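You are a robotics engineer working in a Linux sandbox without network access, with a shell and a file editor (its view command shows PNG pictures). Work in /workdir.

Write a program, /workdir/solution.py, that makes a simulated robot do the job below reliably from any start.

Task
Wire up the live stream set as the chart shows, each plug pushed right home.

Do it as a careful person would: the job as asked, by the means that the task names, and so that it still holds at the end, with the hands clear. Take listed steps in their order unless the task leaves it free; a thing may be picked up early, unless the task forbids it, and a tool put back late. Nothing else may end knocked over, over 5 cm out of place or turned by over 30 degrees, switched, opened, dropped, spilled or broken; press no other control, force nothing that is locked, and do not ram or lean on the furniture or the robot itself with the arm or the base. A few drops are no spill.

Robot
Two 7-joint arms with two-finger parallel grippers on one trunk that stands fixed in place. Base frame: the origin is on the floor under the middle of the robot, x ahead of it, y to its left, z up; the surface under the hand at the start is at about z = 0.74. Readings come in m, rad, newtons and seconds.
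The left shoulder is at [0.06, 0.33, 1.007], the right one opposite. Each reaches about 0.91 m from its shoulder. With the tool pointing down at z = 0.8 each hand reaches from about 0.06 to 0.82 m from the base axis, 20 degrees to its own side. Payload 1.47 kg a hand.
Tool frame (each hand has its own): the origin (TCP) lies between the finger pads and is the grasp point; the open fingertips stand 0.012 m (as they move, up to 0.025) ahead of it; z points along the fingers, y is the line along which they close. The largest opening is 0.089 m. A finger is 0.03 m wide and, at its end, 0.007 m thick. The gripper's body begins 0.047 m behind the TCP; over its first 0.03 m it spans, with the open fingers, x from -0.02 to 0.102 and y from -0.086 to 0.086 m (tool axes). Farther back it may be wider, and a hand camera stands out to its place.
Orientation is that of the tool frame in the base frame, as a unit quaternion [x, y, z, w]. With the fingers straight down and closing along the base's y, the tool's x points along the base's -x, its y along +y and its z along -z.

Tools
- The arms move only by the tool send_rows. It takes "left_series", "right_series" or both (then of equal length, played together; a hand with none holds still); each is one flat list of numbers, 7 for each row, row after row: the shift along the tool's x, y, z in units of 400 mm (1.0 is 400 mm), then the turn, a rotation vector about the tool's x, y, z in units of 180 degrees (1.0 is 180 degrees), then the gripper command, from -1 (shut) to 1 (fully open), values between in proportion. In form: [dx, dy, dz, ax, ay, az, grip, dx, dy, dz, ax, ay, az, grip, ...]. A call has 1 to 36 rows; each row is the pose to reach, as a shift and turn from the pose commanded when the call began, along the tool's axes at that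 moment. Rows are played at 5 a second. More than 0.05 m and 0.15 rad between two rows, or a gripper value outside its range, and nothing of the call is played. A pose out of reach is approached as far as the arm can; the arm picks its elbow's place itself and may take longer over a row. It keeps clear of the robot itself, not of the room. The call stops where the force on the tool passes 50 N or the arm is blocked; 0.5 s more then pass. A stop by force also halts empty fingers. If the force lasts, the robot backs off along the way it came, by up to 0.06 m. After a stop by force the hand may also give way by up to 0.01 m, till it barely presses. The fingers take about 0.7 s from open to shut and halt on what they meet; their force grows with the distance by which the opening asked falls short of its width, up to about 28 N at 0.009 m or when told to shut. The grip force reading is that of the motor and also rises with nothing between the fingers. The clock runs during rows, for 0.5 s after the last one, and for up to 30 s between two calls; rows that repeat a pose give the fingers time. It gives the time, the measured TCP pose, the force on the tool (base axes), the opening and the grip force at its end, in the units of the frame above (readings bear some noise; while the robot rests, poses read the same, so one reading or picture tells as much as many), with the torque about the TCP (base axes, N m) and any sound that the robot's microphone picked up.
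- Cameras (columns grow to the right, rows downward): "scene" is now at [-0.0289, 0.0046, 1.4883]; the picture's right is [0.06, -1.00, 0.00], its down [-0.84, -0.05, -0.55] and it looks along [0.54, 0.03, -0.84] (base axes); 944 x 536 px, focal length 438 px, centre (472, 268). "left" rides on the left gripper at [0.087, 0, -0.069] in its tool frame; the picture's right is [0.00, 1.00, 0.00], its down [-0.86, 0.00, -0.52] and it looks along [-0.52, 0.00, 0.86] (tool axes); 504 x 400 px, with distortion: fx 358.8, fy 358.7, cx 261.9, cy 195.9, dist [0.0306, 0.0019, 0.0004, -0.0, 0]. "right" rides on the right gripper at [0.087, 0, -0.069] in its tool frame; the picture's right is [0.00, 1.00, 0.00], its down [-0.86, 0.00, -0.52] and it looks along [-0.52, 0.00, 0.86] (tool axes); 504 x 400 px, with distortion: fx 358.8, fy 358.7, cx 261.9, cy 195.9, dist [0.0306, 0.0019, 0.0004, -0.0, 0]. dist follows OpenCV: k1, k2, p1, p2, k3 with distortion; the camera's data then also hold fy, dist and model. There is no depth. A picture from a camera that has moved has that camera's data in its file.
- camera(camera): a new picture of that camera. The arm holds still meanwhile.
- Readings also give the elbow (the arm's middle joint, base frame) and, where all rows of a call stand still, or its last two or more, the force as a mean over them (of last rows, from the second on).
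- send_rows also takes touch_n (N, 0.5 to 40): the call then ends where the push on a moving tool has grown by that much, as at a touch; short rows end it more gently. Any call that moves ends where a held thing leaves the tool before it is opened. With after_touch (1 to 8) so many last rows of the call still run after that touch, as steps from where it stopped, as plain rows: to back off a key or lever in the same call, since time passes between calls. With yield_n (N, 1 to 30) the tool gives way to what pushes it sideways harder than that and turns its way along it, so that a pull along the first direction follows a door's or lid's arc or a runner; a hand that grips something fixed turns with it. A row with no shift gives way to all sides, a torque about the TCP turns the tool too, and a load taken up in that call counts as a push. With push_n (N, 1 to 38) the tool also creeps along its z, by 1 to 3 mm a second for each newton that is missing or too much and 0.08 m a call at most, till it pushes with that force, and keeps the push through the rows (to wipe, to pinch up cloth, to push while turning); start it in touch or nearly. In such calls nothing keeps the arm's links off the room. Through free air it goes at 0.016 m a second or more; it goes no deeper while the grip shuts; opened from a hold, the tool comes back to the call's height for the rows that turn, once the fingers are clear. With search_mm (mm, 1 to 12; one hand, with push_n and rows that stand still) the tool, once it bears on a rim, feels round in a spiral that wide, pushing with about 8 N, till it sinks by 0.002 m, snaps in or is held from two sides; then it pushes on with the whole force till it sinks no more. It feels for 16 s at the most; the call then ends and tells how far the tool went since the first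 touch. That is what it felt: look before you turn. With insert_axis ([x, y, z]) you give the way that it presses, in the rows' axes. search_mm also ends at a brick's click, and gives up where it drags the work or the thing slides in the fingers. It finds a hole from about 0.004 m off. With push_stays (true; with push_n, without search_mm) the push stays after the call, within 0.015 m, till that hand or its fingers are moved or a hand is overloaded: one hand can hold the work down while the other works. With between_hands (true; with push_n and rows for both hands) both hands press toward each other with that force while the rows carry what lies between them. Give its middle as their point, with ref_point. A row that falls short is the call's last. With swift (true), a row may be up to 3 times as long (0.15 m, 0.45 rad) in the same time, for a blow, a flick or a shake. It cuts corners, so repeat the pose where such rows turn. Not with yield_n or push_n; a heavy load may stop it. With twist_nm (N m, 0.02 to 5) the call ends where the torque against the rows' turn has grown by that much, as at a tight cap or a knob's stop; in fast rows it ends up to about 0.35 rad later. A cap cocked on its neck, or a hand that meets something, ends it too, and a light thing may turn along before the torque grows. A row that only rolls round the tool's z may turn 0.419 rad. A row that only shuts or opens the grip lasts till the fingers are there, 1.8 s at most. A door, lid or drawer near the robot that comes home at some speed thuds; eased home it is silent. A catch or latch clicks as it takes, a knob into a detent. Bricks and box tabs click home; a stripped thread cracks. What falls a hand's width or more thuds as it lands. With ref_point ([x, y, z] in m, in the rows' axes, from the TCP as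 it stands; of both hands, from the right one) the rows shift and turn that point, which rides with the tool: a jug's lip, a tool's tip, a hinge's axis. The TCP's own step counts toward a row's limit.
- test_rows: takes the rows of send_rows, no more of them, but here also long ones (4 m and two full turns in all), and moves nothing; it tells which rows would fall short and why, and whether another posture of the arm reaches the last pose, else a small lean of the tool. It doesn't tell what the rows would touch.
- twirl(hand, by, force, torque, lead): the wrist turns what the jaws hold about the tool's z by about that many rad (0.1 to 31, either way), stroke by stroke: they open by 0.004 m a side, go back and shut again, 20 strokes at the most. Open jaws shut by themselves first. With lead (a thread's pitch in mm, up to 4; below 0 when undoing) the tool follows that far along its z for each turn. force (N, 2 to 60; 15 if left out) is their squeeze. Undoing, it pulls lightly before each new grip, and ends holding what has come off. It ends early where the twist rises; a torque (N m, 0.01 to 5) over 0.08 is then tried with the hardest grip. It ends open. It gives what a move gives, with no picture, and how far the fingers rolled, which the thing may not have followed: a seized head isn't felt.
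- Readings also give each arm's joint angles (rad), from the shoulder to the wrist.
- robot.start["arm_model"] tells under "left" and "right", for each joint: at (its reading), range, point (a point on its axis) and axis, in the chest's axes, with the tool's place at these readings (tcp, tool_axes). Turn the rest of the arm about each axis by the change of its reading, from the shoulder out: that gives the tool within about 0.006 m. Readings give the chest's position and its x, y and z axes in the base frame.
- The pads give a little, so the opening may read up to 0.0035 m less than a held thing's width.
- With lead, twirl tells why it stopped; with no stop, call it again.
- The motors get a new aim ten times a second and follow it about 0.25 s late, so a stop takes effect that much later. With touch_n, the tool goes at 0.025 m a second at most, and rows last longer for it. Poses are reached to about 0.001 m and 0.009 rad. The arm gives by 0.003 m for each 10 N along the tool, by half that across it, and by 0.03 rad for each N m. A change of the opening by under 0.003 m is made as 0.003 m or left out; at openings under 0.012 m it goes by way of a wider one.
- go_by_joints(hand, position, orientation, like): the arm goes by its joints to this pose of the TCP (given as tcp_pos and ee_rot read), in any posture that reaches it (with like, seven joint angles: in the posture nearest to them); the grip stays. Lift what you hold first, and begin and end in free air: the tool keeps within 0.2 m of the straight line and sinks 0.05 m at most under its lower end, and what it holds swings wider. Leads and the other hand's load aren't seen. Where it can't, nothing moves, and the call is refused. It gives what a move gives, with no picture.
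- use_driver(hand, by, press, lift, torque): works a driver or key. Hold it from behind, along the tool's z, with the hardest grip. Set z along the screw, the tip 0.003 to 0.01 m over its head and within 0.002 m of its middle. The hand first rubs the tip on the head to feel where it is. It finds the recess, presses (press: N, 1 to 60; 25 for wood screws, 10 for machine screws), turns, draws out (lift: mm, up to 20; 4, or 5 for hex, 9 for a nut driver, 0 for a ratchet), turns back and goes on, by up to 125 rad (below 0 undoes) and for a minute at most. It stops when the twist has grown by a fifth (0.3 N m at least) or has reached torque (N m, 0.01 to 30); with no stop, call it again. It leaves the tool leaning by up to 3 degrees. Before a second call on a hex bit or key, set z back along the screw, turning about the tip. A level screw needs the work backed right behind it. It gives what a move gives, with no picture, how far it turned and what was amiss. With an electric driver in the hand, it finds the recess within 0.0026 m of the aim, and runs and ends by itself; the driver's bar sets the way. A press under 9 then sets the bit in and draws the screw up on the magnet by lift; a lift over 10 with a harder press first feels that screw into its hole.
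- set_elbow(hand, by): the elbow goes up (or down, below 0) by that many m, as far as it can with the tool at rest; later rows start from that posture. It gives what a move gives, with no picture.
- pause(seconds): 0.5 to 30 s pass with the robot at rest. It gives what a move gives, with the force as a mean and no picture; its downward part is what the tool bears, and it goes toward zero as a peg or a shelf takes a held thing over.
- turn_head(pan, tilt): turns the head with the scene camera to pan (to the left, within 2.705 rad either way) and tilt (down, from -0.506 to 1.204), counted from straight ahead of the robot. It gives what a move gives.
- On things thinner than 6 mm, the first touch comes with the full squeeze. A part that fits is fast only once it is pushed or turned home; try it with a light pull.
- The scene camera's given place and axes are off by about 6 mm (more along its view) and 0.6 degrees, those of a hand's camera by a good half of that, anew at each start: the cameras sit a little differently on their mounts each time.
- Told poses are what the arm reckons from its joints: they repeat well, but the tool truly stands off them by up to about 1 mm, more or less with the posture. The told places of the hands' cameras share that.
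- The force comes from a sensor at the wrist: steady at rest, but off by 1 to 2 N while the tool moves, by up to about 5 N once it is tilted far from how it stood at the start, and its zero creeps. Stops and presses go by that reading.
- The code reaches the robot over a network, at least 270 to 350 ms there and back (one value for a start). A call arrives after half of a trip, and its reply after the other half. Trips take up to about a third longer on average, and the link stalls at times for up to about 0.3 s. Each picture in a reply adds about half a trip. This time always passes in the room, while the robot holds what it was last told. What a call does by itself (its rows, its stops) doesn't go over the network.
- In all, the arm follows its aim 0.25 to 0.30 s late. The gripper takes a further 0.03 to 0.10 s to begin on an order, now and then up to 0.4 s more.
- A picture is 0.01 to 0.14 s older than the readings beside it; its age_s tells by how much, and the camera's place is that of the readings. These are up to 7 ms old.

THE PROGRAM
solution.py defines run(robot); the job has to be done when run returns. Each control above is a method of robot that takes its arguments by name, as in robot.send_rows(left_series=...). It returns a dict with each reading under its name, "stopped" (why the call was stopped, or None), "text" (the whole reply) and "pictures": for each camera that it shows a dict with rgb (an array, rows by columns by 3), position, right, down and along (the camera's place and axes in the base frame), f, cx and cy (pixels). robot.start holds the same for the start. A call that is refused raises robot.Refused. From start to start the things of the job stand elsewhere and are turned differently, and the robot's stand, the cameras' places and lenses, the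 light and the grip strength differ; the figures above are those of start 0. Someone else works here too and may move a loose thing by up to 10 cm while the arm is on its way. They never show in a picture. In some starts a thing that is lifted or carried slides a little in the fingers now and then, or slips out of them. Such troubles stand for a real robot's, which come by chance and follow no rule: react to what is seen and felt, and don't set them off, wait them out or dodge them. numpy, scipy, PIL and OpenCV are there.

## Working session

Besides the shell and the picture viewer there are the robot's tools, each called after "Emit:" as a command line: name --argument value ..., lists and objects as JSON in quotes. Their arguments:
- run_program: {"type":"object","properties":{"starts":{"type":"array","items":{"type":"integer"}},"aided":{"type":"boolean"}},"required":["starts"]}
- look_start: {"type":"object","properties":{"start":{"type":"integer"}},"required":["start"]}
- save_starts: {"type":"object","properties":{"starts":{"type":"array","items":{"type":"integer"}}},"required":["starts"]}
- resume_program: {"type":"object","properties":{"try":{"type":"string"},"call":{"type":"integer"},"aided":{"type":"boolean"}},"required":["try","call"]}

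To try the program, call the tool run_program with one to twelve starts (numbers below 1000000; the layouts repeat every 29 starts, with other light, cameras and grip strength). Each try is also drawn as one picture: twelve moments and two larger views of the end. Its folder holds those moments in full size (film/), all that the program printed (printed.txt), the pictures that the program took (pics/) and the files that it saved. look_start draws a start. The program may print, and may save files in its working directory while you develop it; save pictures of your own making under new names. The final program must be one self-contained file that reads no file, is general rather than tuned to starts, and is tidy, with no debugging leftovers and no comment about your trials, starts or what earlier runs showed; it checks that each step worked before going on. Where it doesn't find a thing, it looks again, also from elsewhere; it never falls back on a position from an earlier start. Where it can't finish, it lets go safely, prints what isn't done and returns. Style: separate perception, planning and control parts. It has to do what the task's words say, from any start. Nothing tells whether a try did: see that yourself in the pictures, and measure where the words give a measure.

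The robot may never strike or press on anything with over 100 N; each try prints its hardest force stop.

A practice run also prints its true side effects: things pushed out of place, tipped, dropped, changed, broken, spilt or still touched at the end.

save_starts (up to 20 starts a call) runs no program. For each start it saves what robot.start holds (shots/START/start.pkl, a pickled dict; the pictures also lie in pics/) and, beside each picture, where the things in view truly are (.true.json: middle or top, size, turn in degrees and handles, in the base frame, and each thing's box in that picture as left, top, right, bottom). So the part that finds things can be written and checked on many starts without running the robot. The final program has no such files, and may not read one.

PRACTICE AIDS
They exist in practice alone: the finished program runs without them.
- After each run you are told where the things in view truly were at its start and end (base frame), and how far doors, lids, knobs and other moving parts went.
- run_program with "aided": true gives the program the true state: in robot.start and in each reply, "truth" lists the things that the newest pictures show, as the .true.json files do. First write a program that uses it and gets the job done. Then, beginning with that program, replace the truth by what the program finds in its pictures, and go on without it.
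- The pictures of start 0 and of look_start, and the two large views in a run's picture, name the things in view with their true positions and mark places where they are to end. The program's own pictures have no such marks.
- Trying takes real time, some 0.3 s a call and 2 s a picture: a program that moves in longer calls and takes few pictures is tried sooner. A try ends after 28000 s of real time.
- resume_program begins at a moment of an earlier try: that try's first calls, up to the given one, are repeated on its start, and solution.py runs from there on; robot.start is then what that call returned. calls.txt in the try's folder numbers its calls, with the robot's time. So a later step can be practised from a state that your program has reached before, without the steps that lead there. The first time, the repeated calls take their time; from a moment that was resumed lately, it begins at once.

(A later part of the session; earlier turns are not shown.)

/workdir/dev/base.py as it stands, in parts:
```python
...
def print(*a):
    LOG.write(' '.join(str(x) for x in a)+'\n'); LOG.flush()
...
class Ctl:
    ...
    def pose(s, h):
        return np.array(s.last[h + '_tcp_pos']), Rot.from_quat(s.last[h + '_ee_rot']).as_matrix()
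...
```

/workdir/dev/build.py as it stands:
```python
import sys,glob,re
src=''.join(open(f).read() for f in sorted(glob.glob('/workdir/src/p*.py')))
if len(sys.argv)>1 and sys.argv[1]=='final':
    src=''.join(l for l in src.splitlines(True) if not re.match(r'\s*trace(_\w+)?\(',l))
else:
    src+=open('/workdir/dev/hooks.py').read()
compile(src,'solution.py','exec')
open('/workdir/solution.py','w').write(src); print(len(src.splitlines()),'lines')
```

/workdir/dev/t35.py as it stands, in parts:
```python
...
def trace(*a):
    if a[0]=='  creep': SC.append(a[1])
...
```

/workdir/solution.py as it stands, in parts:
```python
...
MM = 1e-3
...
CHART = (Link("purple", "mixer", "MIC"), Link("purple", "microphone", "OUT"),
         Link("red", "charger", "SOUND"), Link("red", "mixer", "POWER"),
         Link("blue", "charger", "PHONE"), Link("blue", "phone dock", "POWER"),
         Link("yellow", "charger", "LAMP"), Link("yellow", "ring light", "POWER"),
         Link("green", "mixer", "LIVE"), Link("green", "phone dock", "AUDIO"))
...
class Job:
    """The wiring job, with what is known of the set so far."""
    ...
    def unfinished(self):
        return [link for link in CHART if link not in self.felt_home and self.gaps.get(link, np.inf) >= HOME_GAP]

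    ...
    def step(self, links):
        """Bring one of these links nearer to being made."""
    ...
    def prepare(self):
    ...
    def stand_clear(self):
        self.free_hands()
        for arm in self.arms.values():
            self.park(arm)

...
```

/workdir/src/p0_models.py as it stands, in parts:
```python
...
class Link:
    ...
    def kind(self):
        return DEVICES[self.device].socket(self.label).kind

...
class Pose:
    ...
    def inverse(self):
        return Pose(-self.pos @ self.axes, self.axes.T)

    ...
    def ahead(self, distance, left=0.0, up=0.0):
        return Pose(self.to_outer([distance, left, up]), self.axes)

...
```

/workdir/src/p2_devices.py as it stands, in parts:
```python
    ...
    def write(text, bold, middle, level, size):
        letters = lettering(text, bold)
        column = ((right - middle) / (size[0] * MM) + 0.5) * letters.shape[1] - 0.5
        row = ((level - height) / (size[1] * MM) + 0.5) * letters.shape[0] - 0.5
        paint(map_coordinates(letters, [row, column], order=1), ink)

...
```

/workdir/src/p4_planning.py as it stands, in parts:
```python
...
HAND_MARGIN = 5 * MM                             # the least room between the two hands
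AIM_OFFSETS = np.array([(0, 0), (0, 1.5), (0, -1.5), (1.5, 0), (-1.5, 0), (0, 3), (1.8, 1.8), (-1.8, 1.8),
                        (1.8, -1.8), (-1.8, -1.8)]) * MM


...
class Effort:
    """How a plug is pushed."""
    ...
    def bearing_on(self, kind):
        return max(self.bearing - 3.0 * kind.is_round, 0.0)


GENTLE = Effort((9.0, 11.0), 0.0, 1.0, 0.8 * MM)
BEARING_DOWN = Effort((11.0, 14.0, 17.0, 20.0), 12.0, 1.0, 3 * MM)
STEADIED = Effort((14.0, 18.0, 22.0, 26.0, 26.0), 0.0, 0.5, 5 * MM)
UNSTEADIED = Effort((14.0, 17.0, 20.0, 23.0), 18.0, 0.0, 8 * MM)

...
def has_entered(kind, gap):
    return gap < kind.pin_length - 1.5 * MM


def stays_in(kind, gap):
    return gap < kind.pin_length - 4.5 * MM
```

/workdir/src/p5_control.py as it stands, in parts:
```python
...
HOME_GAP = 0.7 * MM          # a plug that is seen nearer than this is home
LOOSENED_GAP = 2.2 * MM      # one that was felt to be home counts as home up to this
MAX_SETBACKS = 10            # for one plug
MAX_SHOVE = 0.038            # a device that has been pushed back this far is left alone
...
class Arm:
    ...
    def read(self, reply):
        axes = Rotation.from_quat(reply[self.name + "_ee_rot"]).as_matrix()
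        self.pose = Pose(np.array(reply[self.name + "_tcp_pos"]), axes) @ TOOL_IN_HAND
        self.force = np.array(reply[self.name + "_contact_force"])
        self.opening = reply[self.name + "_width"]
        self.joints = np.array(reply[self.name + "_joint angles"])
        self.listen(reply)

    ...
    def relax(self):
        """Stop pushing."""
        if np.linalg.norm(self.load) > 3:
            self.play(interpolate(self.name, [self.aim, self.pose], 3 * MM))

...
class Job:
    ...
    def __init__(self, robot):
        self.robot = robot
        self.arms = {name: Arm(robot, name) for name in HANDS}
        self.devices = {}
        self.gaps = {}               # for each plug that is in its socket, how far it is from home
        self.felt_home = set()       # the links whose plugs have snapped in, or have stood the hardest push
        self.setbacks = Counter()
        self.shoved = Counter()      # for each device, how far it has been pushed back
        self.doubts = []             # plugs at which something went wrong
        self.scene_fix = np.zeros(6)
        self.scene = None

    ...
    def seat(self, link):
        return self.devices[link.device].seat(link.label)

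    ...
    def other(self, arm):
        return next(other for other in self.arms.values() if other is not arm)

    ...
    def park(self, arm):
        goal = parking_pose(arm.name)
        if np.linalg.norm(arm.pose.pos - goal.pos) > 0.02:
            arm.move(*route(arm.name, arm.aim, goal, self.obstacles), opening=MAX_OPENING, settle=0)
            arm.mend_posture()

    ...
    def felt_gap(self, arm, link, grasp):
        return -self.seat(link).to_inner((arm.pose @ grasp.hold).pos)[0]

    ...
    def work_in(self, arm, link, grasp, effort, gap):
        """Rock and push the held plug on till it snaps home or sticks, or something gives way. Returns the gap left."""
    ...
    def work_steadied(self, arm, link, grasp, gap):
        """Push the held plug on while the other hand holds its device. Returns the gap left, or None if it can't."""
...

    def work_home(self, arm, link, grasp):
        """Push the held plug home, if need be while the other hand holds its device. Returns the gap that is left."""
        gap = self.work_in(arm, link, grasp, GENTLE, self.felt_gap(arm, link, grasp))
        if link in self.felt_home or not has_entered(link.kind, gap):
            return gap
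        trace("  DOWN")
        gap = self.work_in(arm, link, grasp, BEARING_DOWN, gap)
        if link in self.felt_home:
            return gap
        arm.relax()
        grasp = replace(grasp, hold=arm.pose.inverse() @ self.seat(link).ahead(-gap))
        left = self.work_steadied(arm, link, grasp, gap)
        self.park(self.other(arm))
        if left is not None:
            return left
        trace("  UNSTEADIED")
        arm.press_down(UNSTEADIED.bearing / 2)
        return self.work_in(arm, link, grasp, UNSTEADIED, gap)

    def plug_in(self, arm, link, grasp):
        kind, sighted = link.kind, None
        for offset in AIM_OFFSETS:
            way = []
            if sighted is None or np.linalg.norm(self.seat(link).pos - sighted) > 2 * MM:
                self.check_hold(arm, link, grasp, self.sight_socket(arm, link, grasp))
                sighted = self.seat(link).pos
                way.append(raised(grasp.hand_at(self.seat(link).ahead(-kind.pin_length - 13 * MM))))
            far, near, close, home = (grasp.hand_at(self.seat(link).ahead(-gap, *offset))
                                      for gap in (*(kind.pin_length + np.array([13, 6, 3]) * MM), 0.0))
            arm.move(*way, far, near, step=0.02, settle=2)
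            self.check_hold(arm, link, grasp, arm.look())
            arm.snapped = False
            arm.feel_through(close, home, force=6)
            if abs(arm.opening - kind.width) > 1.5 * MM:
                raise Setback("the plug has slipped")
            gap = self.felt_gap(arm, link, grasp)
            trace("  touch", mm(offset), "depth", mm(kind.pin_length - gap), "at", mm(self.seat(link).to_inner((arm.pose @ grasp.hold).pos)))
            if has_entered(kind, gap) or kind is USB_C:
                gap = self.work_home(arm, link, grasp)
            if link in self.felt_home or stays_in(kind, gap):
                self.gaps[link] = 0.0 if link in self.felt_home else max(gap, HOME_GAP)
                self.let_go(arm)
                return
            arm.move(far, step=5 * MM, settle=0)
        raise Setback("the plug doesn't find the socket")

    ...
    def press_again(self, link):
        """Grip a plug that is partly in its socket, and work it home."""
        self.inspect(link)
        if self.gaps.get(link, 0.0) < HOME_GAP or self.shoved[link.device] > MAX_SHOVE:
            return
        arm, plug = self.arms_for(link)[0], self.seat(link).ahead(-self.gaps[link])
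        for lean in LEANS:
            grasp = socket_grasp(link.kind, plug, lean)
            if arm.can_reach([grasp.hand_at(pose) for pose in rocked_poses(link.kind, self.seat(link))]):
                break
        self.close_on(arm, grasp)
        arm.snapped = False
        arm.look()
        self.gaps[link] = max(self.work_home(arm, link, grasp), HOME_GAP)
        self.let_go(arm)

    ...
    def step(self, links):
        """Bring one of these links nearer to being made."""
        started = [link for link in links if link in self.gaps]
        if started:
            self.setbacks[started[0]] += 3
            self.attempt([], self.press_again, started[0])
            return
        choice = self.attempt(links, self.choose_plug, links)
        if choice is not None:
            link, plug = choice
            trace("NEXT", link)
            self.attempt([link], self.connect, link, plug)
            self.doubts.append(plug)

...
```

```bash
cd /workdir; cat > dev/ins2.py <<'EOF'
import sys,glob,re
pat=sys.argv[1]
for run in sys.argv[2:]:
  for d in sorted(glob.glob(f'/workdir/runs/{int(run):03d}_*')):
    L=open(d+'/log.txt').read().splitlines(); link=None; F=None; out=[]; 
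    for l in L:
        m=re.match(r'      \. .* F \[(\S+), (\S+), (\S+)\]',l)
        if m: F='%.0f,%.0f,%.0f'%(-float(m[1]),float(m[2]),float(m[3]))
        if l.startswith('NEXT'): link=l[5:].replace('lead to ','')
        m=re.match(r'  touch (\[.*?\]) depth (\S+) at (.*)',l)
        if m: out.append(f"{d.split('_start')[-1]:>4} {link:24} {'' if m[1]=='[0.0, 0.0]' else m[1]} {m[3]} |")
        if not out: continue
        if l.startswith('  DOWN'): out[-1]+=' D'
        if l.startswith('  UNST'): out[-1]+=' U'
        if l.startswith('  hold'): out[-1]+=' H'
        if l.startswith('  width') and prev: out[-1]+=' REGRIP'
        if l.startswith('inspect'): prev=True
        elif l.startswith('NEXT'): prev=False
        m=re.match(r'  watch creep (\S+) .*felt (\S+) seen (\S+) snap (\w+)',l)
        if m: out[-1]+=f" {m[3]}({F}{';'+m[1] if int(run)>26 else ''}){'*' if m[4]=='True' else ''}"
    for o in out:
        if re.search(pat,o): print(o)
EOF
sed -i 's/out=\[\]; $/out=[]; prev=False/' dev/ins2.py; python3 dev/ins2.py purple 23 24 25 26 | cut -c1-330; echo; python3 dev/ins2.py green 23 24 25 26 | cut -c1-330
```

```text
  32 purple mixer MIC          [-9.4, -0.7, -0.3] | 3.3(5,-2,2) -0.5(8,-0,2)*
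  32 purple microphone OUT     [-10.8, -0.5, -0.2] | 6.1(9,0,4) 1.5(9,0,2) -0.7(10,0,2)*
  33 purple mixer MIC          [-10.3, -0.1, -0.1] | 3.9(5,-0,3) -1.4(8,-0,2)*
  33 purple microphone OUT     [-17.0, -0.6, -0.0] | 11.3(7,-0,4) 7.6(13,0,4) 3.7(9,-1,0) -0.3(10,0,1)*
  43 purple mixer MIC          [-14.8, -0.4, 0.6] | 9.1(8,0,3) 3.3(9,0,3) -0.9(6,0,1)*
  43 purple microphone OUT     [-9.3, -0.2, -0.3] | 3.9(6,-0,2) -1.1(8,-0,1)*
  45 purple mixer MIC          [-14.4, 0.0, 0.2] | 8.6(9,1,3) 2.9(9,-0,2) -1.2(9,-0,1)*
  45 purple microphone OUT     [-9.8, -0.1, 0.5] | 1.9(6,0,3) -2.5(8,-1,2)*
  50 purple mixer MIC          [-9.3, -0.5, -0.3] | 3.0(4,-1,1) 0.2(10,-1,3)*
  50 purple microphone OUT     [-15.9, -0.2, -0.2] | 10.6(6,-0,2) 3.4(9,1,4) 0.6(10,1,1)*
  53 purple mixer MIC          [-9.3, -0.2, 0.2] | 4.4(4,-0,2) 0.0(7,-1,-0)*
  53 purple microphone OUT     [-16.1, -0.0, -0.2] | 11.3(9,3,3) 7.0(10,-1,2) 1.5(7,-1,-1)*
  54 purple mixer MIC          [-15.8, -0.2, -0.0] | 10.4(9,-1,3) 4.6(7,-0,1) -0.8(9,-1,1)*
  54 purple microphone OUT     [-15.0, 0.1, -0.0] | 9.9(9,2,4) 4.3(9,-1,3) -0.2(9,-0,1)*
  57 purple mixer MIC          [-15.2, -0.6, -0.5] | 9.3(9,-0,3) 3.2(8,-0,2) -2.2(11,-1,2)*
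  57 purple microphone OUT     [-9.5, 0.0, -0.4] | 3.5(6,2,2) 0.0(11,1,2)*
  59 purple mixer MIC          [-9.8, -0.6, 0.1] | 5.0(8,0,2) -1.0(9,-2,1)*
  59 purple microphone OUT     [-9.9, -0.3, 0.1] | 2.7(5,0,1) 0.1(9,-1,2)*
  63 purple mixer MIC          [-10.0, 0.1, -0.2] | 4.9(7,3,2) -0.8(11,1,3)*
  63 purple microphone OUT     [-13.9, -0.4, -0.2] | 10.7(9,1,4) 7.5(8,0,3) 3.1(8,0,2) -0.2(9,-0,1)*
  32 purple mixer MIC          [-9.4, -0.3, -0.3] | 4.4(6,0,3) -0.7(5,0,-0)*
  32 purple microphone OUT     [-14.7, -0.4, 0.2] | 9.2(7,0,3) D 5.6(7,1,5) 3.2(12,1,8) -0.1(15,0,11)*
  53 purple mixer MIC          [-9.8, 0.0, -0.6] | 3.8(7,-0,3) -0.3(9,1,2)*
  53 purple microphone OUT     [-15.5, -0.3, -0.4] | 11.1(9,1,3) D 9.4(10,-0,6) 6.8(9,0,6) 3.7(11,1,7) 1.3(13,-0,8)*
  57 purple mixer MIC          [-16.1, -0.6, -0.3] | 10.0(9,0,3) 3.3(8,-0,2) -0.9(9,-0,1)*
  57 purple microphone OUT     [-9.6, -0.6, 0.0] | 5.2(6,-1,2) D -0.3(10,1,6)*
  63 purple mixer MIC          [-8.9, -0.6, -0.3] | 3.2(6,2,4) D -0.6(11,1,8)*
  63 purple microphone OUT     [-15.5, -0.5, 0.1] | 11.0(8,-1,6) D 9.0(7,1,5) 6.1(11,1,8) 3.8(12,0,8) 0.6(11,-0,8)*
 122 purple mixer MIC          [-16.0, -0.2, 0.1] | 10.5(9,0,3) 5.7(10,-0,2) D 1.4(6,1,3) -0.3(11,-1,6)*
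 122 purple microphone OUT     [-15.7, -0.2, -0.2] | 10.9(8,0,3) D 8.9(10,0,7) 6.8(11,0,7) 5.5(10,0,7) 3.5(10,-0,8) 1.0(14,-1,9)*
 125 purple mixer MIC          [-9.2, -0.6, 0.1] | 2.1(4,1,4) D -0.0(13,-0,9)*
 125 purple microphone OUT     [-16.3, -0.4, -0.2] | 11.3(6,-1,2) D 9.6(9,1,6) 7.9(11,0,8) 5.5(10,-0,7) H 3.8(10,2,5) 1.9(12,-1,-0)*
 127 purple mixer MIC          [-7.9, -0.4, -0.4] | 2.0(6,-0,2) D -0.4(13,1,7)*
 127 purple microphone OUT     [-16.4, -0.4, 0.2] | 11.4(8,0,3) D 10.3(12,1,6) 11.0(12,0,6) 10.5(10,0,4) 10.7(11,0,8) 11.4(11,-0,7) 11.5(11,1,7) REGRIP 10.0(11,0,3) D 10.4(10,-0,6) 7.3(11,-0,7) 5.1(13,-0,8) 2.2(11,-0,7) -0.1(10,0,6) -1.3(9,-1,7) -2.9(10,0,8) REGRIP 9.4(11,0,4) D 9.5(10,-0,5) 11.3(9,0,6) 7.4(11,0,8) 3.6(13,0,7) -
 128 purple mixer MIC          [-9.1, -0.8, -0.3] | 2.7(7,1,2) D -0.7(12,2,8)*
 128 purple microphone OUT     [-9.5, -0.9, -0.0] | 3.5(7,1,2) D -0.6(13,-0,8)*
 131 purple mixer MIC          [-14.8, 0.4, -0.2] | 9.8(6,0,3) 3.6(10,0,4) -0.5(6,1,0)*
 131 purple microphone OUT     [-10.1, -0.4, -0.2] | 4.5(8,0,3) D -1.0(10,1,8)*
 133 purple mixer MIC          [-15.6, -0.2, -0.1] | 10.5(8,-0,3) 6.7(11,1,3) D 4.0(7,-0,2) 1.2(12,2,8) -1.4(12,-0,8)*
 133 purple microphone OUT     [-13.9, -0.6, -0.1] | 10.5(9,1,4) D 8.2(7,-0,5) 5.6(10,1,7) 4.0(12,-0,7) 1.6(9,1,7) H 1.2(11,-1,-2)*

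  32 green mixer LIVE          [-7.8, -0.3, -0.1] | 4.1(10,0,4) 2.0(10,-0,3) -0.3(8,0,1)*
  32 green phone dock AUDIO    [-6.6, 0.1, -0.2] | 3.4(12,-0,4) 3.0(11,2,2) H 3.7(11,-1,3) 1.8(14,2,2) -5.4(8,1,-2) REGRIP 0.1(5,3,1) H -3.1(9,-0,2)*
  33 green phone dock AUDIO    [-6.1, -0.1, -0.1] | 3.0(9,1,4) 0.5(8,2,2) H 0.5(8,2,-0)*
  33 green mixer LIVE          [-7.9, 0.2, -0.1] | 2.9(14,2,6) 2.2(9,-1,1) 0.1(8,0,1)*
  43 green mixer LIVE          [-3.6, -0.1, 0.3] | -0.7(7,-0,2)*
  43 green phone dock AUDIO    [-3.0, 0.4, -1.5] | -1.0(6,-0,-0)*
  45 green phone dock AUDIO    [-5.6, 0.1, -2.0] | 4.4(6,2,0) H 3.8(17,1,7) 1.2(12,2,2) -0.4(14,1,2) -1.6(10,2,-1) -3.7(12,1,-0)*
  45 green mixer LIVE          [-6.5, -0.2, 0.1] | 1.0(10,0,4) -0.8(9,-0,1)*
  50 green mixer LIVE          [-6.0, -0.3, -1.6] | 2.7(11,-0,3) -0.7(7,-1,-1)*
  50 green phone dock AUDIO    [-6.7, 0.2, -0.3] | 3.5(11,0,4) -1.2(7,0,-0)*
  53 green mixer LIVE          [-4.5, -0.4, -0.2] | -0.9(10,-1,2)*
  53 green phone dock AUDIO    [-3.9, -0.0, -0.2] | -1.1(8,-1,3)*
  54 green mixer LIVE          [-6.6, -0.1, 0.3] | 3.2(10,-0,5) -0.1(10,-2,2)*
  54 green phone dock AUDIO    [-2.9, 0.2, -1.0] | 0.6(10,2,3) -1.1(6,0,-0)*
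  57 green mixer LIVE          [-6.4, -0.4, 0.3] | 1.7(8,0,4) -0.6(9,-0,1)*
  57 green phone dock AUDIO    [-6.2, -0.2, -1.1] | 3.5(8,3,3) H H 3.1(4,2,-1) -3.6(8,1,1) REGRIP 2.3(6,2,2) H -2.7(10,1,2) REGRIP 1.8(6,1,2) 1.6(2,1,1) 1.1(-1,1,0) 1.0(-3,1,0) 0.9(5,-0,2) 0.9(-1,1,0) REGRIP -1.8(7,0,3)*
  59 green phone dock AUDIO    [-4.1, 0.3, -0.2] | -1.2(9,1,3)*
  59 green mixer LIVE          [-6.3, 0.1, -0.5] | 1.4(8,-0,2) -0.7(9,-2,1)*
  63 green mixer LIVE          [-5.4, -0.2, 0.0] | 2.1(9,1,3) 0.2(8,-1,1) H -1.3(7,-2,-0)*
  63 green phone dock AUDIO    [-7.5, -0.0, 0.0] | 3.4(12,-1,4) 1.9(8,2,1) H -0.7(11,1,1)*
  53 green phone dock AUDIO    [-4.3, 0.4, 0.3] | 2.4(7,-1,4) D 0.0(14,-1,12)*
  57 green phone dock AUDIO    [-6.8, 0.1, -0.3] | 3.4(5,-0,2) D 1.6(10,-0,5) -0.1(12,-0,8)*
  63 green phone dock AUDIO    [-7.7, 0.1, -0.0] | 4.8(4,0,1) D 3.8(10,0,6) 3.2(10,1,6) 3.1(11,0,8) 2.9(12,1,9) 2.5(12,1,8) -1.5(13,0,10)*
  32 green phone dock AUDIO    [-7.1, 0.1, 0.0] | 1.5(5,-0,3) -0.8(10,-0,2)*
  32 green mixer LIVE          [-6.6, -0.4, -1.4] | 4.3(9,-1,2) D 2.8(8,-2,4) 1.4(10,1,7) H 2.8(13,0,6) 0.5(12,-1,3) -1.7(16,1,2)*
  53 green mixer LIVE          [-4.7, -0.4, 0.2] | -1.1(10,-0,3)*
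  53 green phone dock AUDIO    [-4.5, 0.3, 0.4] | -1.3(8,-0,3)*
  57 green mixer LIVE          [-6.3, -0.5, 0.5] | 1.7(11,1,4) 0.9(8,-0,2) D -0.8(11,0,5)*
  57 green phone dock AUDIO    [-6.9, 0.4, 0.5] | 1.4(12,-2,5) -0.5(6,-0,2)*
  63 green mixer LIVE          [-6.2, -0.5, -0.5] | 3.3(8,-0,2) D 1.8(9,0,4) 0.3(7,-1,4) H H 1.8(8,0,4) 0.8(7,-2,0) -6.4(9,-2,0) REGRIP -2.7(3,-1,1)*
  63 green phone dock AUDIO    [-8.2, 0.0, -0.9] | 5.1(7,1,1) 3.0(9,2,2) D 3.2(9,2,2) 1.1(8,2,4) -3.4(8,1,3) REGRIP -2.2(6,1,2)*
 122 green phone dock AUDIO    [-6.2, -0.0, 0.3] | 1.7(9,-1,3) -1.6(8,0,1)*
 122 green mixer LIVE          [-12.4, -0.1, -0.2] | 5.1(6,1,2) 3.0(11,-0,3) D -0.8(12,1,7)*
 125 green mixer LIVE          [-3.8, -0.4, -0.2] | -0.7(8,-1,2)*
 125 green phone dock AUDIO    [-3.2, 0.1, -0.4] | -0.8(9,0,2)*
 127 green mixer LIVE          [-6.2, -0.1, 0.5] | 1.4(8,1,4) -1.5(9,1,1)*
 127 green phone dock AUDIO    [-4.0, 0.2, -1.4] | -1.1(8,-0,1)*
 128 green mixer LIVE          [-4.3, -0.1, 0.0] | -1.1(9,0,2)*
 128 green phone dock AUDIO    [-3.5, 0.1, 0.0] | -1.5(10,-0,1)*
 131 green mixer LIVE          [-4.2, -0.2, 0.0] | -1.1(7,-1,2)*
 131 green phone dock AUDIO    [-3.7, 0.3, -1.0] | -0.9(8,0,3)*
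 133 green mixer LIVE          [-4.4, -0.4, 0.1] | -0.3(9,1,3)*
 133 green phone dock AUDIO    [-4.0, -0.0, -0.1] | -1.1(8,1,3)*
```

```bash
cd /workdir; cat > dev/x6.py <<'EOF'

class LiftEffort(Effort):
    def bearing_on(self, kind): return self.bearing
GENTLE = LiftEffort((9.0, 11.0), -4.0, 1.0, 2.0 * MM)
def run(robot):
    job = Job(robot)
    job.prepare()
    for link in (CHART[1], CHART[8], CHART[9]):
        for _ in range(3):
            if link in job.unfinished():
                job.step([link])
    job.stand_clear()
    print([str(l) for l in job.gaps if l not in job.felt_home])
EOF
python3 dev/build.py; cat dev/x6.py >> solution.py
```

```text
2080 lines
```

Emit:
run_program --starts '[127,63,57,32]'

```text
start 127: the program ran to its end; ended at 249 s after 113 calls; force stops 0; side effects: none; picture: runs/029_start127/film.png
truly, at the start (base frame, m): purple lead middle [0.403, 0.353, 0.743]; purple plug middle [0.51, 0.441, 0.747], turned -74.0 degrees; purple plug middle [0.541, 0.337, 0.747], turned -74.0 degrees; red lead middle [0.437, 0.217, 0.742]; red plug middle [0.552, 0.255, 0.745], turned -90.0 degrees; red plug middle [0.552, 0.147, 0.745], turned -90.0 degrees; green lead middle [0.372, 0.058, 0.743]; green plug middle [0.459, 0.145, 0.746], turned -80.0 degrees; green plug middle [0.509, 0.045, 0.746], turned -68.0 degrees; blue lead middle [0.357, 0.029, 0.743]; blue plug middle [0.471, 0.095, 0.745], turned -82.0 degrees; blue plug middle [0.474, -0.008, 0.745], turned -82.0 degrees; yellow lead middle [0.308, -0.213, 0.742]; yellow plug middle [0.418, -0.146, 0.746], turned -83.0 degrees; yellow plug middle [0.43, -0.252, 0.746], turned -83.0 degrees; ring light middle [0.641, -0.259, 0.929], turned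 -100.0 degrees
truly, at the end (base frame, m): purple lead middle [0.456, 0.416, 0.75]; purple plug middle [0.612, 0.464, 0.774], turned -81.0 degrees; purple plug middle [0.544, 0.334, 0.748], turned -99.0 degrees; red lead middle [0.437, 0.217, 0.742]; red plug middle [0.552, 0.255, 0.745], turned -90.0 degrees; red plug middle [0.552, 0.147, 0.745], turned -90.0 degrees; green lead middle [0.54, 0.069, 0.755]; green plug middle [0.612, 0.212, 0.774], turned -80.0 degrees; green plug middle [0.668, -0.048, 0.774], turned -87.0 degrees; blue lead middle [0.381, 0.041, 0.743]; blue plug middle [0.515, 0.061, 0.745], turned -102.0 degrees; blue plug middle [0.474, -0.008, 0.745], turned -81.0 degrees; yellow lead middle [0.308, -0.213, 0.742]; yellow plug middle [0.418, -0.146, 0.746], turned -83.0 degrees; yellow plug middle [0.43, -0.252, 0.746], turned -83.0 degrees; microphone middle [0.674, 0.474, 0.863], turned -81.0 degrees
[]

start 63: the program ran to its end; ended at 326 s after 145 calls; force stops 0; side effects: none; picture: runs/029_start63/film.png
truly, at the start (base frame, m): purple lead middle [0.505, 0.294, 0.743]; purple plug middle [0.627, 0.357, 0.747], turned -85.0 degrees; purple plug middle [0.638, 0.249, 0.747], turned -86.0 degrees; red lead middle [0.488, 0.242, 0.743]; red plug middle [0.607, 0.291, 0.745], turned -92.0 degrees; red plug middle [0.6, 0.183, 0.745], turned -93.0 degrees; green lead middle [0.491, 0.055, 0.743]; green plug middle [0.621, 0.037, 0.746], turned -122.0 degrees; green plug middle [0.563, -0.054, 0.746], turned -122.0 degrees; blue lead middle [0.496, -0.205, 0.743]; blue plug middle [0.609, -0.145, 0.745], turned -87.0 degrees; blue plug middle [0.615, -0.253, 0.745], turned -87.0 degrees; yellow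 lead middle [0.384, -0.161, 0.74]; yellow plug middle [0.516, -0.136, 0.746], turned -102.0 degrees; yellow plug middle [0.478, -0.244, 0.747], turned -103.0 degrees; mixer middle [0.768, 0.19, 0.779], turned -80.0 degrees
truly, at the end (base frame, m): purple lead middle [0.556, 0.304, 0.75]; purple plug middle [0.717, 0.356, 0.774], turned -78.0 degrees; purple plug middle [0.639, 0.248, 0.748], turned -82.0 degrees; red lead middle [0.488, 0.243, 0.744]; red plug middle [0.607, 0.291, 0.745], turned -92.0 degrees; red plug middle [0.6, 0.183, 0.745], turned -93.0 degrees; green lead middle [0.602, -0.026, 0.755]; green plug middle [0.714, 0.11, 0.774], turned -78.0 degrees; green plug middle [0.691, -0.161, 0.774], turned -91.0 degrees; blue lead middle [0.496, -0.205, 0.743]; blue plug middle [0.609, -0.145, 0.745], turned -87.0 degrees; blue plug middle [0.615, -0.253, 0.745], turned -87.0 degrees; yellow lead middle [0.384, -0.161, 0.74]; yellow plug middle [0.516, -0.136, 0.746], turned -102.0 degrees; yellow plug middle [0.478, -0.244, 0.747], turned -103.0 degrees
[]

start 57: the program ran to its end; ended at 321 s after 142 calls; force stops 0; side effects: none; picture: runs/029_start57/film.png
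truly, at the start (base frame, m): purple lead middle [0.518, 0.357, 0.743]; purple plug middle [0.655, 0.377, 0.747], turned -104.0 degrees; purple plug middle [0.628, 0.273, 0.747], turned -104.0 degrees; red lead middle [0.497, 0.08, 0.744]; red plug middle [0.601, 0.152, 0.745], turned -77.0 degrees; red plug middle [0.622, 0.047, 0.745], turned -81.0 degrees; green lead middle [0.447, -0.016, 0.743]; green plug middle [0.57, -0.019, 0.746], turned -119.0 degrees; green plug middle [0.539, -0.117, 0.746], turned -117.0 degrees; blue lead middle [0.509, -0.252, 0.742]; blue plug middle [0.583, -0.207, 0.745], turned -56.0 degrees; blue plug middle [0.644, -0.296, 0.745], turned -56.0 degrees; yellow lead middle [0.368, -0.342, 0.739]; yellow plug middle [0.481, -0.279, 0.746], turned -86.0 degrees; yellow plug middle [0.489, -0.386, 0.746], turned -86.0 degrees; mixer middle [0.744, 0.134, 0.779], turned -97.0 degrees
truly, at the end (base frame, m): purple lead middle [0.599, 0.22, 0.75]; purple plug middle [0.734, 0.295, 0.774], turned -70.0 degrees; purple plug middle [0.649, 0.272, 0.748], turned -13.0 degrees; red lead middle [0.516, 0.045, 0.744]; red plug middle [0.602, 0.151, 0.745], turned -66.0 degrees; red plug middle [0.643, 0.029, 0.746], turned -66.0 degrees; green lead middle [0.62, -0.067, 0.755]; green plug middle [0.667, 0.074, 0.774], turned -95.0 degrees; green plug middle [0.757, -0.195, 0.774], turned -91.0 degrees; blue lead middle [0.509, -0.252, 0.742]; blue plug middle [0.583, -0.207, 0.745], turned -56.0 degrees; blue plug middle [0.644, -0.296, 0.745], turned -56.0 degrees; yellow lead middle [0.368, -0.342, 0.739]; yellow plug middle [0.481, -0.279, 0.746], turned -86.0 degrees; yellow plug middle [0.489, -0.386, 0.746], turned -86.0 degrees
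[]

start 32: the program ran to its end; ended at 251 s after 114 calls; force stops 0; side effects: none; picture: runs/029_start32/film.png
truly, at the start (base frame, m): purple lead middle [0.381, 0.274, 0.743]; purple plug middle [0.511, 0.32, 0.747], turned -94.0 degrees; purple plug middle [0.504, 0.212, 0.747], turned -94.0 degrees; red lead middle [0.399, 0.124, 0.743]; red plug middle [0.507, 0.169, 0.745], turned -105.0 degrees; red plug middle [0.519, 0.054, 0.745], turned -95.0 degrees; green lead middle [0.402, 0.107, 0.744]; green plug middle [0.538, 0.097, 0.746], turned -116.0 degrees; green plug middle [0.478, 0.007, 0.746], turned -117.0 degrees; blue lead middle [0.403, -0.09, 0.743]; blue plug middle [0.52, -0.036, 0.745], turned -91.0 degrees; blue plug middle [0.519, -0.144, 0.745], turned -91.0 degrees; yellow lead middle [0.323, -0.295, 0.743]; yellow plug middle [0.452, -0.303, 0.746], turned -118.0 degrees; yellow plug middle [0.401, -0.398, 0.746], turned -118.0 degrees; ring light middle [0.651, -0.41, 0.929], turned -95.0 degrees
truly, at the end (base frame, m): purple lead middle [0.452, 0.322, 0.75]; purple plug middle [0.612, 0.312, 0.774], turned -103.0 degrees; purple plug middle [0.505, 0.209, 0.748], turned -122.0 degrees; red lead middle [0.399, 0.124, 0.743]; red plug middle [0.507, 0.169, 0.745], turned -105.0 degrees; red plug middle [0.519, 0.054, 0.745], turned -95.0 degrees; green lead middle [0.52, -0.088, 0.758]; green plug middle [0.573, 0.061, 0.774], turned -93.0 degrees; green plug middle [0.653, -0.213, 0.774], turned -86.0 degrees; blue lead middle [0.403, -0.09, 0.743]; blue plug middle [0.52, -0.036, 0.745], turned -91.0 degrees; blue plug middle [0.519, -0.144, 0.745], turned -91.0 degrees; yellow lead middle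 [0.323, -0.295, 0.743]; yellow plug middle [0.452, -0.303, 0.746], turned -118.0 degrees; yellow plug middle [0.401, -0.398, 0.746], turned -118.0 degrees; ring light middle [0.651, -0.41, 0.929], turned -95.0 degrees
[]
```

```bash
cd /workdir; python3 dev/ins2.py . 29
```

```text
 127 purple microphone OUT     [-18.2, 0.0, 0.0] | 11.5(6,0,-0;0.1) 8.8(12,-0,1;3.1) D 6.1(5,0,2;3.3) 0.3(12,0,8;3.4)*
 127 green mixer LIVE          [-7.1, -0.4, 0.1] | 2.8(10,-1,4;0.1) -0.7(6,-1,-2;0.6)*
 127 green phone dock AUDIO    [-4.9, 0.1, -1.5] | 1.5(6,2,-1;0.9) D -1.5(8,-0,3;3.4) -2.2(10,-1,6;3.3)*
  32 purple microphone OUT     [-10.4, -0.0, -0.1] | 6.1(8,1,1;0.5) 1.5(9,0,-1;0.6) -1.1(9,-0,-2;1.1)*
  32 green mixer LIVE          [-6.4, -0.1, -0.3] | 3.1(8,-1,1;0.6) 1.7(9,-1,1;2.1) D -1.8(9,1,4;3.2)*
  32 green phone dock AUDIO    [-6.9, -0.3, -0.3] | 2.4(10,0,3;0.4) 1.5(6,2,-2;2.1) D -2.1(12,0,6;2.5)*
  57 purple microphone OUT     [-10.2, -0.4, -0.2] | 4.5(7,1,1;1.0) -0.1(10,0,-0;1.5)*
  57 green mixer LIVE          [-6.2, -0.0, 0.5] | 2.6(11,0,3;0.4) 0.7(6,-2,-1;1.8) D -1.5(14,1,6;2.2)*
  57 green phone dock AUDIO    [-11.7, 0.1, -0.7] | 5.5(4,1,-0;0.4) 1.7(8,2,-0;3.7) D 0.1(5,1,2;6.8) U 0.6(18,-1,16;6.9) 1.0(17,0,15;6.9) 0.5(15,0,14;9.5) 0.3(14,0,12;13.4) REGRIP 0.0(5,-0,0;15.5)*
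  63 purple microphone OUT     [-14.0, -0.7, -0.0] | 10.0(8,0,2;1.3) 5.9(9,-0,1;1.9) 2.6(9,-1,-2;3.2) D -0.5(13,0,6;3.3)*
  63 green mixer LIVE          [-5.9, -0.1, -0.1] | 2.4(8,-1,1;0.9) 0.3(7,-2,0;2.0) D -2.1(11,0,6;2.8)*
  63 green phone dock AUDIO    [-7.4, -0.3, -0.1] | 3.7(10,-0,2;0.6) 2.1(7,2,-1;2.0) D 0.7(9,1,2;3.8) -0.6(6,1,3;6.7) U 0.3(17,-2,16;6.3) -0.0(19,-1,16;6.0) -0.2(20,0,15;6.0) 0.5(13,1,12;10.1) REGRIP -1.0(3,2,-2;12.0)*
```

```bash
cd /workdir; python3 dev/ins2.py 'red|blue|yellow' 24 25 26 | cut -c1-260 | sort -k2,4
```

```text
  32 blue charger PHONE        [-3.8, -0.3, -0.1] | 1.2(6,0,2) -1.3(8,1,1)*
  53 blue charger PHONE        [-6.1, -0.7, -0.8] | 4.0(6,-0,1) 1.7(11,-0,3) D -1.0(14,-1,8)*
  57 blue charger PHONE        [-4.0, 0.3, -0.1] | 0.8(9,-1,2) -1.6(7,-0,1)*
  63 blue charger PHONE        [-6.7, 0.0, -0.1] |
  63 blue charger PHONE       [0.0, 1.5] [-5.9, 0.5, 0.1] | 1.8(5,0,-1) -2.2(9,-2,1)*
 122 blue charger PHONE        [-4.0, -0.1, 0.2] | 0.1(8,-0,3) -1.9(7,1,2)*
 125 blue charger PHONE        [-4.6, 0.2, -0.2] | 2.2(5,-0,1) 0.6(11,-2,5) -1.7(8,-0,1)*
 127 blue charger PHONE        [-4.7, -0.6, -0.2] | 2.8(7,1,0) 0.8(11,-0,1) -1.0(10,-0,0)*
 128 blue charger PHONE        [-3.5, -0.3, -0.8] | 0.1(5,-0,2) -2.4(6,-1,2)*
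 131 blue charger PHONE        [-7.8, 1.2, 0.3] |
 131 blue charger PHONE       [0.0, 1.5] [-6.2, 0.0, 0.6] | 2.5(6,-0,-1) D -1.4(11,-1,7)*
 133 blue charger PHONE        [-4.9, 0.5, -0.2] | 3.2(6,1,2) 0.6(9,0,2) -0.7(9,-1,1)*
  32 blue phone dock POWER     [-4.2, 0.5, 0.2] | 3.0(10,-1,4) 1.7(8,0,2) 0.6(9,0,2) D -1.6(15,-0,10)*
  53 blue phone dock POWER     [-4.2, 0.5, 0.2] | 2.4(8,-0,4) 1.3(9,-0,3) D -1.8(13,-1,10)*
  53 blue phone dock POWER     [-6.2, 0.3, 0.2] | 4.5(8,-1,3)
  53 blue phone dock POWER    [0.0, 1.5] [-5.8, 0.3, 0.3] | 4.4(9,-2,3) D 2.9(15,-1,8) -0.3(14,-0,10)*
  57 blue phone dock POWER     [-5.1, -0.1, -0.1] | 3.0(10,-0,4) 2.6(8,0,2) D 2.0(13,-1,7) -0.6(14,-0,10)*
  57 blue phone dock POWER     [-6.6, 0.3, 0.1] | 4.4(8,-1,3) D 2.7(14,-1,7) -0.8(12,-1,10)*
  63 blue phone dock POWER     [-3.0, -0.1, -0.3] | 0.8(7,-1,4) D -0.6(14,-1,11)*
  63 blue phone dock POWER     [-3.1, 0.3, 0.0] | 0.3(8,-0,3)*
 122 blue phone dock POWER     [-4.0, 0.7, -0.1] | 2.5(8,-0,3) 1.3(10,-1,3) -0.7(7,-0,-0)*
 125 blue phone dock POWER     [-3.8, 0.4, 0.3] | 2.0(10,-0,5) 1.1(11,-0,3) -0.1(9,-0,1) D -2.2(17,-1,10)*
 127 blue phone dock POWER     [-3.6, 0.7, 0.4] | 0.4(11,-2,6) 1.8(8,0,2) -0.1(8,-0,1) D -0.6(8,0,3) -2.1(14,-1,9)*
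 128 blue phone dock POWER     [-4.2, 0.9, 0.1] | 2.2(11,0,5) 0.9(8,0,2) 0.3(9,-0,2) D -1.3(16,-2,10)*
 131 blue phone dock POWER     [-4.7, 0.3, 0.1] | 2.9(9,-1,3) 1.4(10,-1,2) 1.6(8,-0,1) D -1.3(14,-1,9)*
 133 blue phone dock POWER     [-4.5, 0.6, 0.4] | 2.8(9,1,6) 1.7(11,0,3) 0.8(6,1,-2) D -0.8(12,0,8)*
  32 red charger SOUND         [-7.2, 0.7, -0.5] |
  32 red charger SOUND        [0.0, 1.5] [-6.0, -0.5, -0.2] | 3.3(6,0,-2) D 1.3(14,-2,7) -1.0(12,-0,8)*
  53 red charger SOUND         [-6.1, -0.7, 0.0] | 3.4(7,1,2) D 0.5(11,1,6) -1.0(14,2,10)*
  53 red charger SOUND         [-7.0, -0.3, 0.0] |
  53 red charger SOUND        [0.0, 1.5] [-4.5, -0.4, 0.3] | 1.6(8,1,1) -0.4(7,-1,1) D -1.7(14,0,8)*
  57 red charger SOUND         [-7.5, -0.1, -0.0] |
  57 red charger SOUND         [-8.2, 0.2, -0.5] |
  57 red charger SOUND        [0.0, 1.5] [-3.7, -0.1, -0.1] | 0.0(6,1,1) D -1.4(15,3,10)*
  57 red charger SOUND        [0.0, 1.5] [-4.2, -0.5, 0.1] | -1.7(5,0,1)*
  63 red charger SOUND         [-3.5, -1.0, 0.2] | -0.4(5,-1,4) -2.0(9,0,4)*
 122 red charger SOUND         [-4.3, -0.4, -0.1] | 1.5(7,1,4) -1.5(7,-2,0)*
 125 red charger SOUND         [-6.2, 0.0, -0.5] | 3.5(6,0,1) D 1.1(11,-0,7) -2.0(14,1,11)*
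 127 red charger SOUND         [-7.3, -0.3, -0.7] |
 127 red charger SOUND        [0.0, 1.5] [-5.2, -0.4, -0.4] | 3.9(6,-1,-1) 2.1(12,3,4) 0.0(6,-1,-2) D -1.7(14,2,9)*
 128 red charger SOUND         [-5.1, -0.8, -0.1] | 2.4(9,0,3) 1.2(10,1,2) D -0.8(11,0,7)*
 131 red charger SOUND         [-5.7, 0.2, -0.0] | 0.5(3,-2,0) -1.9(9,0,2)*
 133 red charger SOUND         [-4.6, -0.9, -0.3] | 2.2(5,-0,0) -1.3(8,0,0)*
  32 red mixer POWER           [-3.9, -0.7, -0.1] | 2.4(6,-1,1) 0.6(11,1,4) -0.4(8,0,1)*
  53 red mixer POWER           [-4.5, -0.1, 0.1] | 3.3(11,1,5) 2.9(10,-1,3) 1.8(11,-0,2) D -0.4(12,-0,8)*
  53 red mixer POWER           [-6.8, 0.6, -0.0] | 4.4(6,1,1) D 2.2(15,0,9) -0.0(13,-0,9)*
  57 red mixer POWER           [-4.6, -0.9, -0.0] | 2.9(10,1,5) D -0.4(13,0,9)*
  57 red mixer POWER           [-7.6, -0.2, 0.0] | 4.2(7,-0,3) 2.7(15,0,5) 1.6(10,0,1) D 0.0(15,0,8)*
  63 red mixer POWER           [-4.3, -1.3, 0.2] | 3.9(8,1,2) D 2.4(15,3,7) 0.0(12,0,10)*
  63 red mixer POWER           [-6.0, 0.2, 0.2] | 3.1(6,0,2) 2.0(12,1,4) 1.3(8,-1,1) D -1.0(15,0,8)*
 122 red mixer POWER           [-3.8, 0.3, 0.1] | 2.7(8,-1,3) 1.5(9,-0,2) -0.2(9,0,1)*
 125 red mixer POWER           [-4.4, -0.6, 0.1] | 3.3(12,2,4) 2.7(9,-1,1) 1.8(9,-0,0) D -0.8(18,2,11)*
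 127 red mixer POWER           [-4.6, -0.5, -0.2] | 2.7(8,1,3) 1.6(7,-1,1) -0.5(10,1,1)*
 128 red mixer POWER           [-3.6, -0.2, 0.1] | 1.5(10,-0,4) -0.8(10,2,2)*
 131 red mixer POWER           [-2.9, -0.0, -0.1] | 0.2(9,-0,3)*
 133 red mixer POWER           [-3.8, -0.0, -0.1] | 2.0(6,-1,2) -0.1(10,0,1)*
  32 yellow charger LAMP       [-7.8, 0.3, -0.0] | 4.1(9,-1,3) -2.9(8,-0,1)*
  53 yellow charger LAMP       [-5.6, 0.0, 0.1] | 2.7(7,-1,4) D -0.6(14,-2,10)*
  53 yellow charger LAMP       [-6.5, 0.8, 0.5] | 1.8(10,-2,5) -0.1(8,-1,2)*
  57 yellow charger LAMP       [-0.6, 0.4, -0.1] | None(0,-0,-0) D None(-1,0,2)
  57 yellow charger LAMP       [-8.4, -0.1, 0.4] |
  57 yellow charger LAMP      [0.0, 1.5] [-7.9, 0.3, 0.6] | 1.6(3,0,-2) -0.3(9,-0,1)*
  63 yellow charger LAMP       [-4.3, 0.2, 0.1] | -2.1(6,2,0)*
  63 yellow charger LAMP       [-5.9, 0.2, -0.0] | 3.6(6,-2,2) D 1.7(2,2,0) 1.1(5,-1,2)
 122 yellow charger LAMP       [-4.6, 0.2, 0.1] | -0.3(8,0,2)*
 125 yellow charger LAMP       [-8.1, 0.0, -0.7] |
 125 yellow charger LAMP      [0.0, 1.5] [-6.0, 0.1, -0.4] | -0.8(7,-0,0)*
 127 yellow charger LAMP       [-6.4, 0.4, -0.3] | 3.3(10,-2,4) -0.3(9,-1,2)*
 128 yellow charger LAMP       [-5.6, 0.0, -0.4] | 2.2(4,1,-2)*
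 131 yellow charger LAMP       [-3.9, -0.1, -0.3] | -0.9(8,-0,0)*
 133 yellow charger LAMP       [-8.1, -0.2, 0.2] |
 133 yellow charger LAMP      [0.0, 1.5] [-6.7, -0.3, 0.1] | 2.5(12,-1,2) -0.8(6,-0,-1)*
  32 yellow ring light POWER   [-5.8, -0.3, -0.2] | 0.3(7,1,1)*
  53 yellow ring light POWER   [-5.4, 0.2, -0.0] | 3.7(14,0,6) 3.3(10,-1,2) -0.2(5,-0,1)*
  57 yellow ring light POWER   [-3.9, 0.1, -0.1] | -2.2(10,1,3)*
  63 yellow ring light POWER   [-4.4, -0.3, 0.2] | -0.3(7,1,1)*
 122 yellow ring light POWER   [-4.7, 0.1, -0.0] | 1.2(12,1,5) 0.1(7,1,0)*
 125 yellow ring light POWER   [-3.6, -0.1, -0.1] | -0.4(8,-1,0)*
 127 yellow ring light POWER   [-5.0, -0.3, 0.1] | -0.3(6,0,2)*
 128 yellow ring light POWER   [-3.9, 0.1, 0.1] | -0.2(9,-1,2)*
 131 yellow ring light POWER   [-4.3, -0.2, -0.2] | 0.5(6,0,1)*
 133 yellow ring light POWER   [-9.0, 0.0, -0.2] |
 133 yellow ring light POWER  [-1.5, 0.0] [-4.6, 0.0, -0.3] | -0.7(8,0,2)*
 133 yellow ring light POWER  [0.0, -1.5] [-8.7, 0.5, -1.4] |
 133 yellow ring light POWER  [0.0, 1.5] [-9.6, -0.0, 0.4] |
 133 yellow ring light POWER  [1.5, 0.0] [-8.9, 0.3, 0.0] |
```

```bash
cd /workdir; python3 - <<'EOF'
p='src/p5_control.py'; s=open(p).read()
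def rep(a,b,n=1):
    global s
    assert s.count(a)==n,(a,s.count(a))
    s=s.replace(a,b)
a=s.index('    def work_home('); b=s.index('    def plug_in(')
s=s[:a]+'''    def work_home(self, arm, link, grasp):
        """Push the held plug home, if need be while the other hand holds its device. Returns the gap that is left."""
        gap = self.work_in(arm, link, grasp, GENTLE, self.felt_gap(arm, link, grasp))
        if link in self.felt_home or not has_entered(link.kind, gap):
            return gap
        trace("  DOWN")
        gap = self.work_in(arm, link, grasp, BEARING_DOWN, gap)
        binds = link.kind.is_round and stays_in(link.kind, gap)      # a new grip frees it sooner than force does
        if link in self.felt_home or (binds and self.regrips[link] % 2 == 0):
            return gap
        arm.relax()
        grasp = replace(grasp, hold=arm.pose.inverse() @ self.seat(link).ahead(-gap))
        left = self.work_steadied(arm, link, grasp, gap)
        self.park(self.other(arm))
        if left is None:
            trace("  UNSTEADIED")
            return gap if binds else self.work_in(arm, link, grasp, UNSTEADIED, gap)
        return left

'''+s[b:]
rep('''        self.setbacks = Counter()
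''','''        self.setbacks, self.regrips = Counter(), Counter()
''')
rep('''        if self.gaps.get(link, 0.0) < HOME_GAP or self.shoved[link.device] > MAX_SHOVE:
            return
''','''        if link not in self.gaps or self.shoved[link.device] > MAX_SHOVE:
            return
        if self.gaps[link] < HOME_GAP and self.regrips[link] > 1:
            return
        self.regrips[link] += 1
''')
rep('''            self.setbacks[started[0]] += 3
''','''            self.setbacks[started[0]] += 2
''')
rep("MAX_SETBACKS = 10 ","MAX_SETBACKS = 12 ")
open(p,'w').write(s)
p='src/p4_planning.py'; s=open(p).read()
rep('''        return max(self.bearing - 3.0 * kind.is_round, 0.0)
''','''        """A round plug binds when it is borne down on, as it is even by the hand's own sag."""
        return self.bearing - 3.0 * kind.is_round
''')
rep("GENTLE = Effort((9.0, 11.0), 0.0, 1.0, 0.8 * MM)","GENTLE = Effort((9.0, 11.0), 0.0, 1.0, 1.5 * MM)")
rep('UNSTEADIED = Effort((14.0, 17.0, 20.0, 23.0), 18.0, 0.0, 8 * MM)','UNSTEADIED = Effort((14.0, 17.0, 20.0, 23.0), 18.0, 0.5, 8 * MM)')
rep('''AIM_OFFSETS = np.array([(0, 0), (0, 1.5), (0, -1.5), (1.5, 0), (-1.5, 0), (0, 3), (1.8, 1.8), (-1.8, 1.8),
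                        (1.8, -1.8), (-1.8, -1.8)]) * MM
''','''# Where to try for a socket, to the left of and above its middle: a held plug droops a little.
AIM_OFFSETS = np.array([(0, 0.6), (0, 2.1), (1.6, 0.4), (-1.6, 0.4), (0, -1), (0, 3.5), (1.8, 2.2), (-1.8, 2.2),
                        (1.8, -1.5), (-1.8, -1.5)]) * MM
''')
open(p,'w').write(s)
EOF
python3 dev/build.py; cp -r src src_run030
```

```text
2085 lines
```

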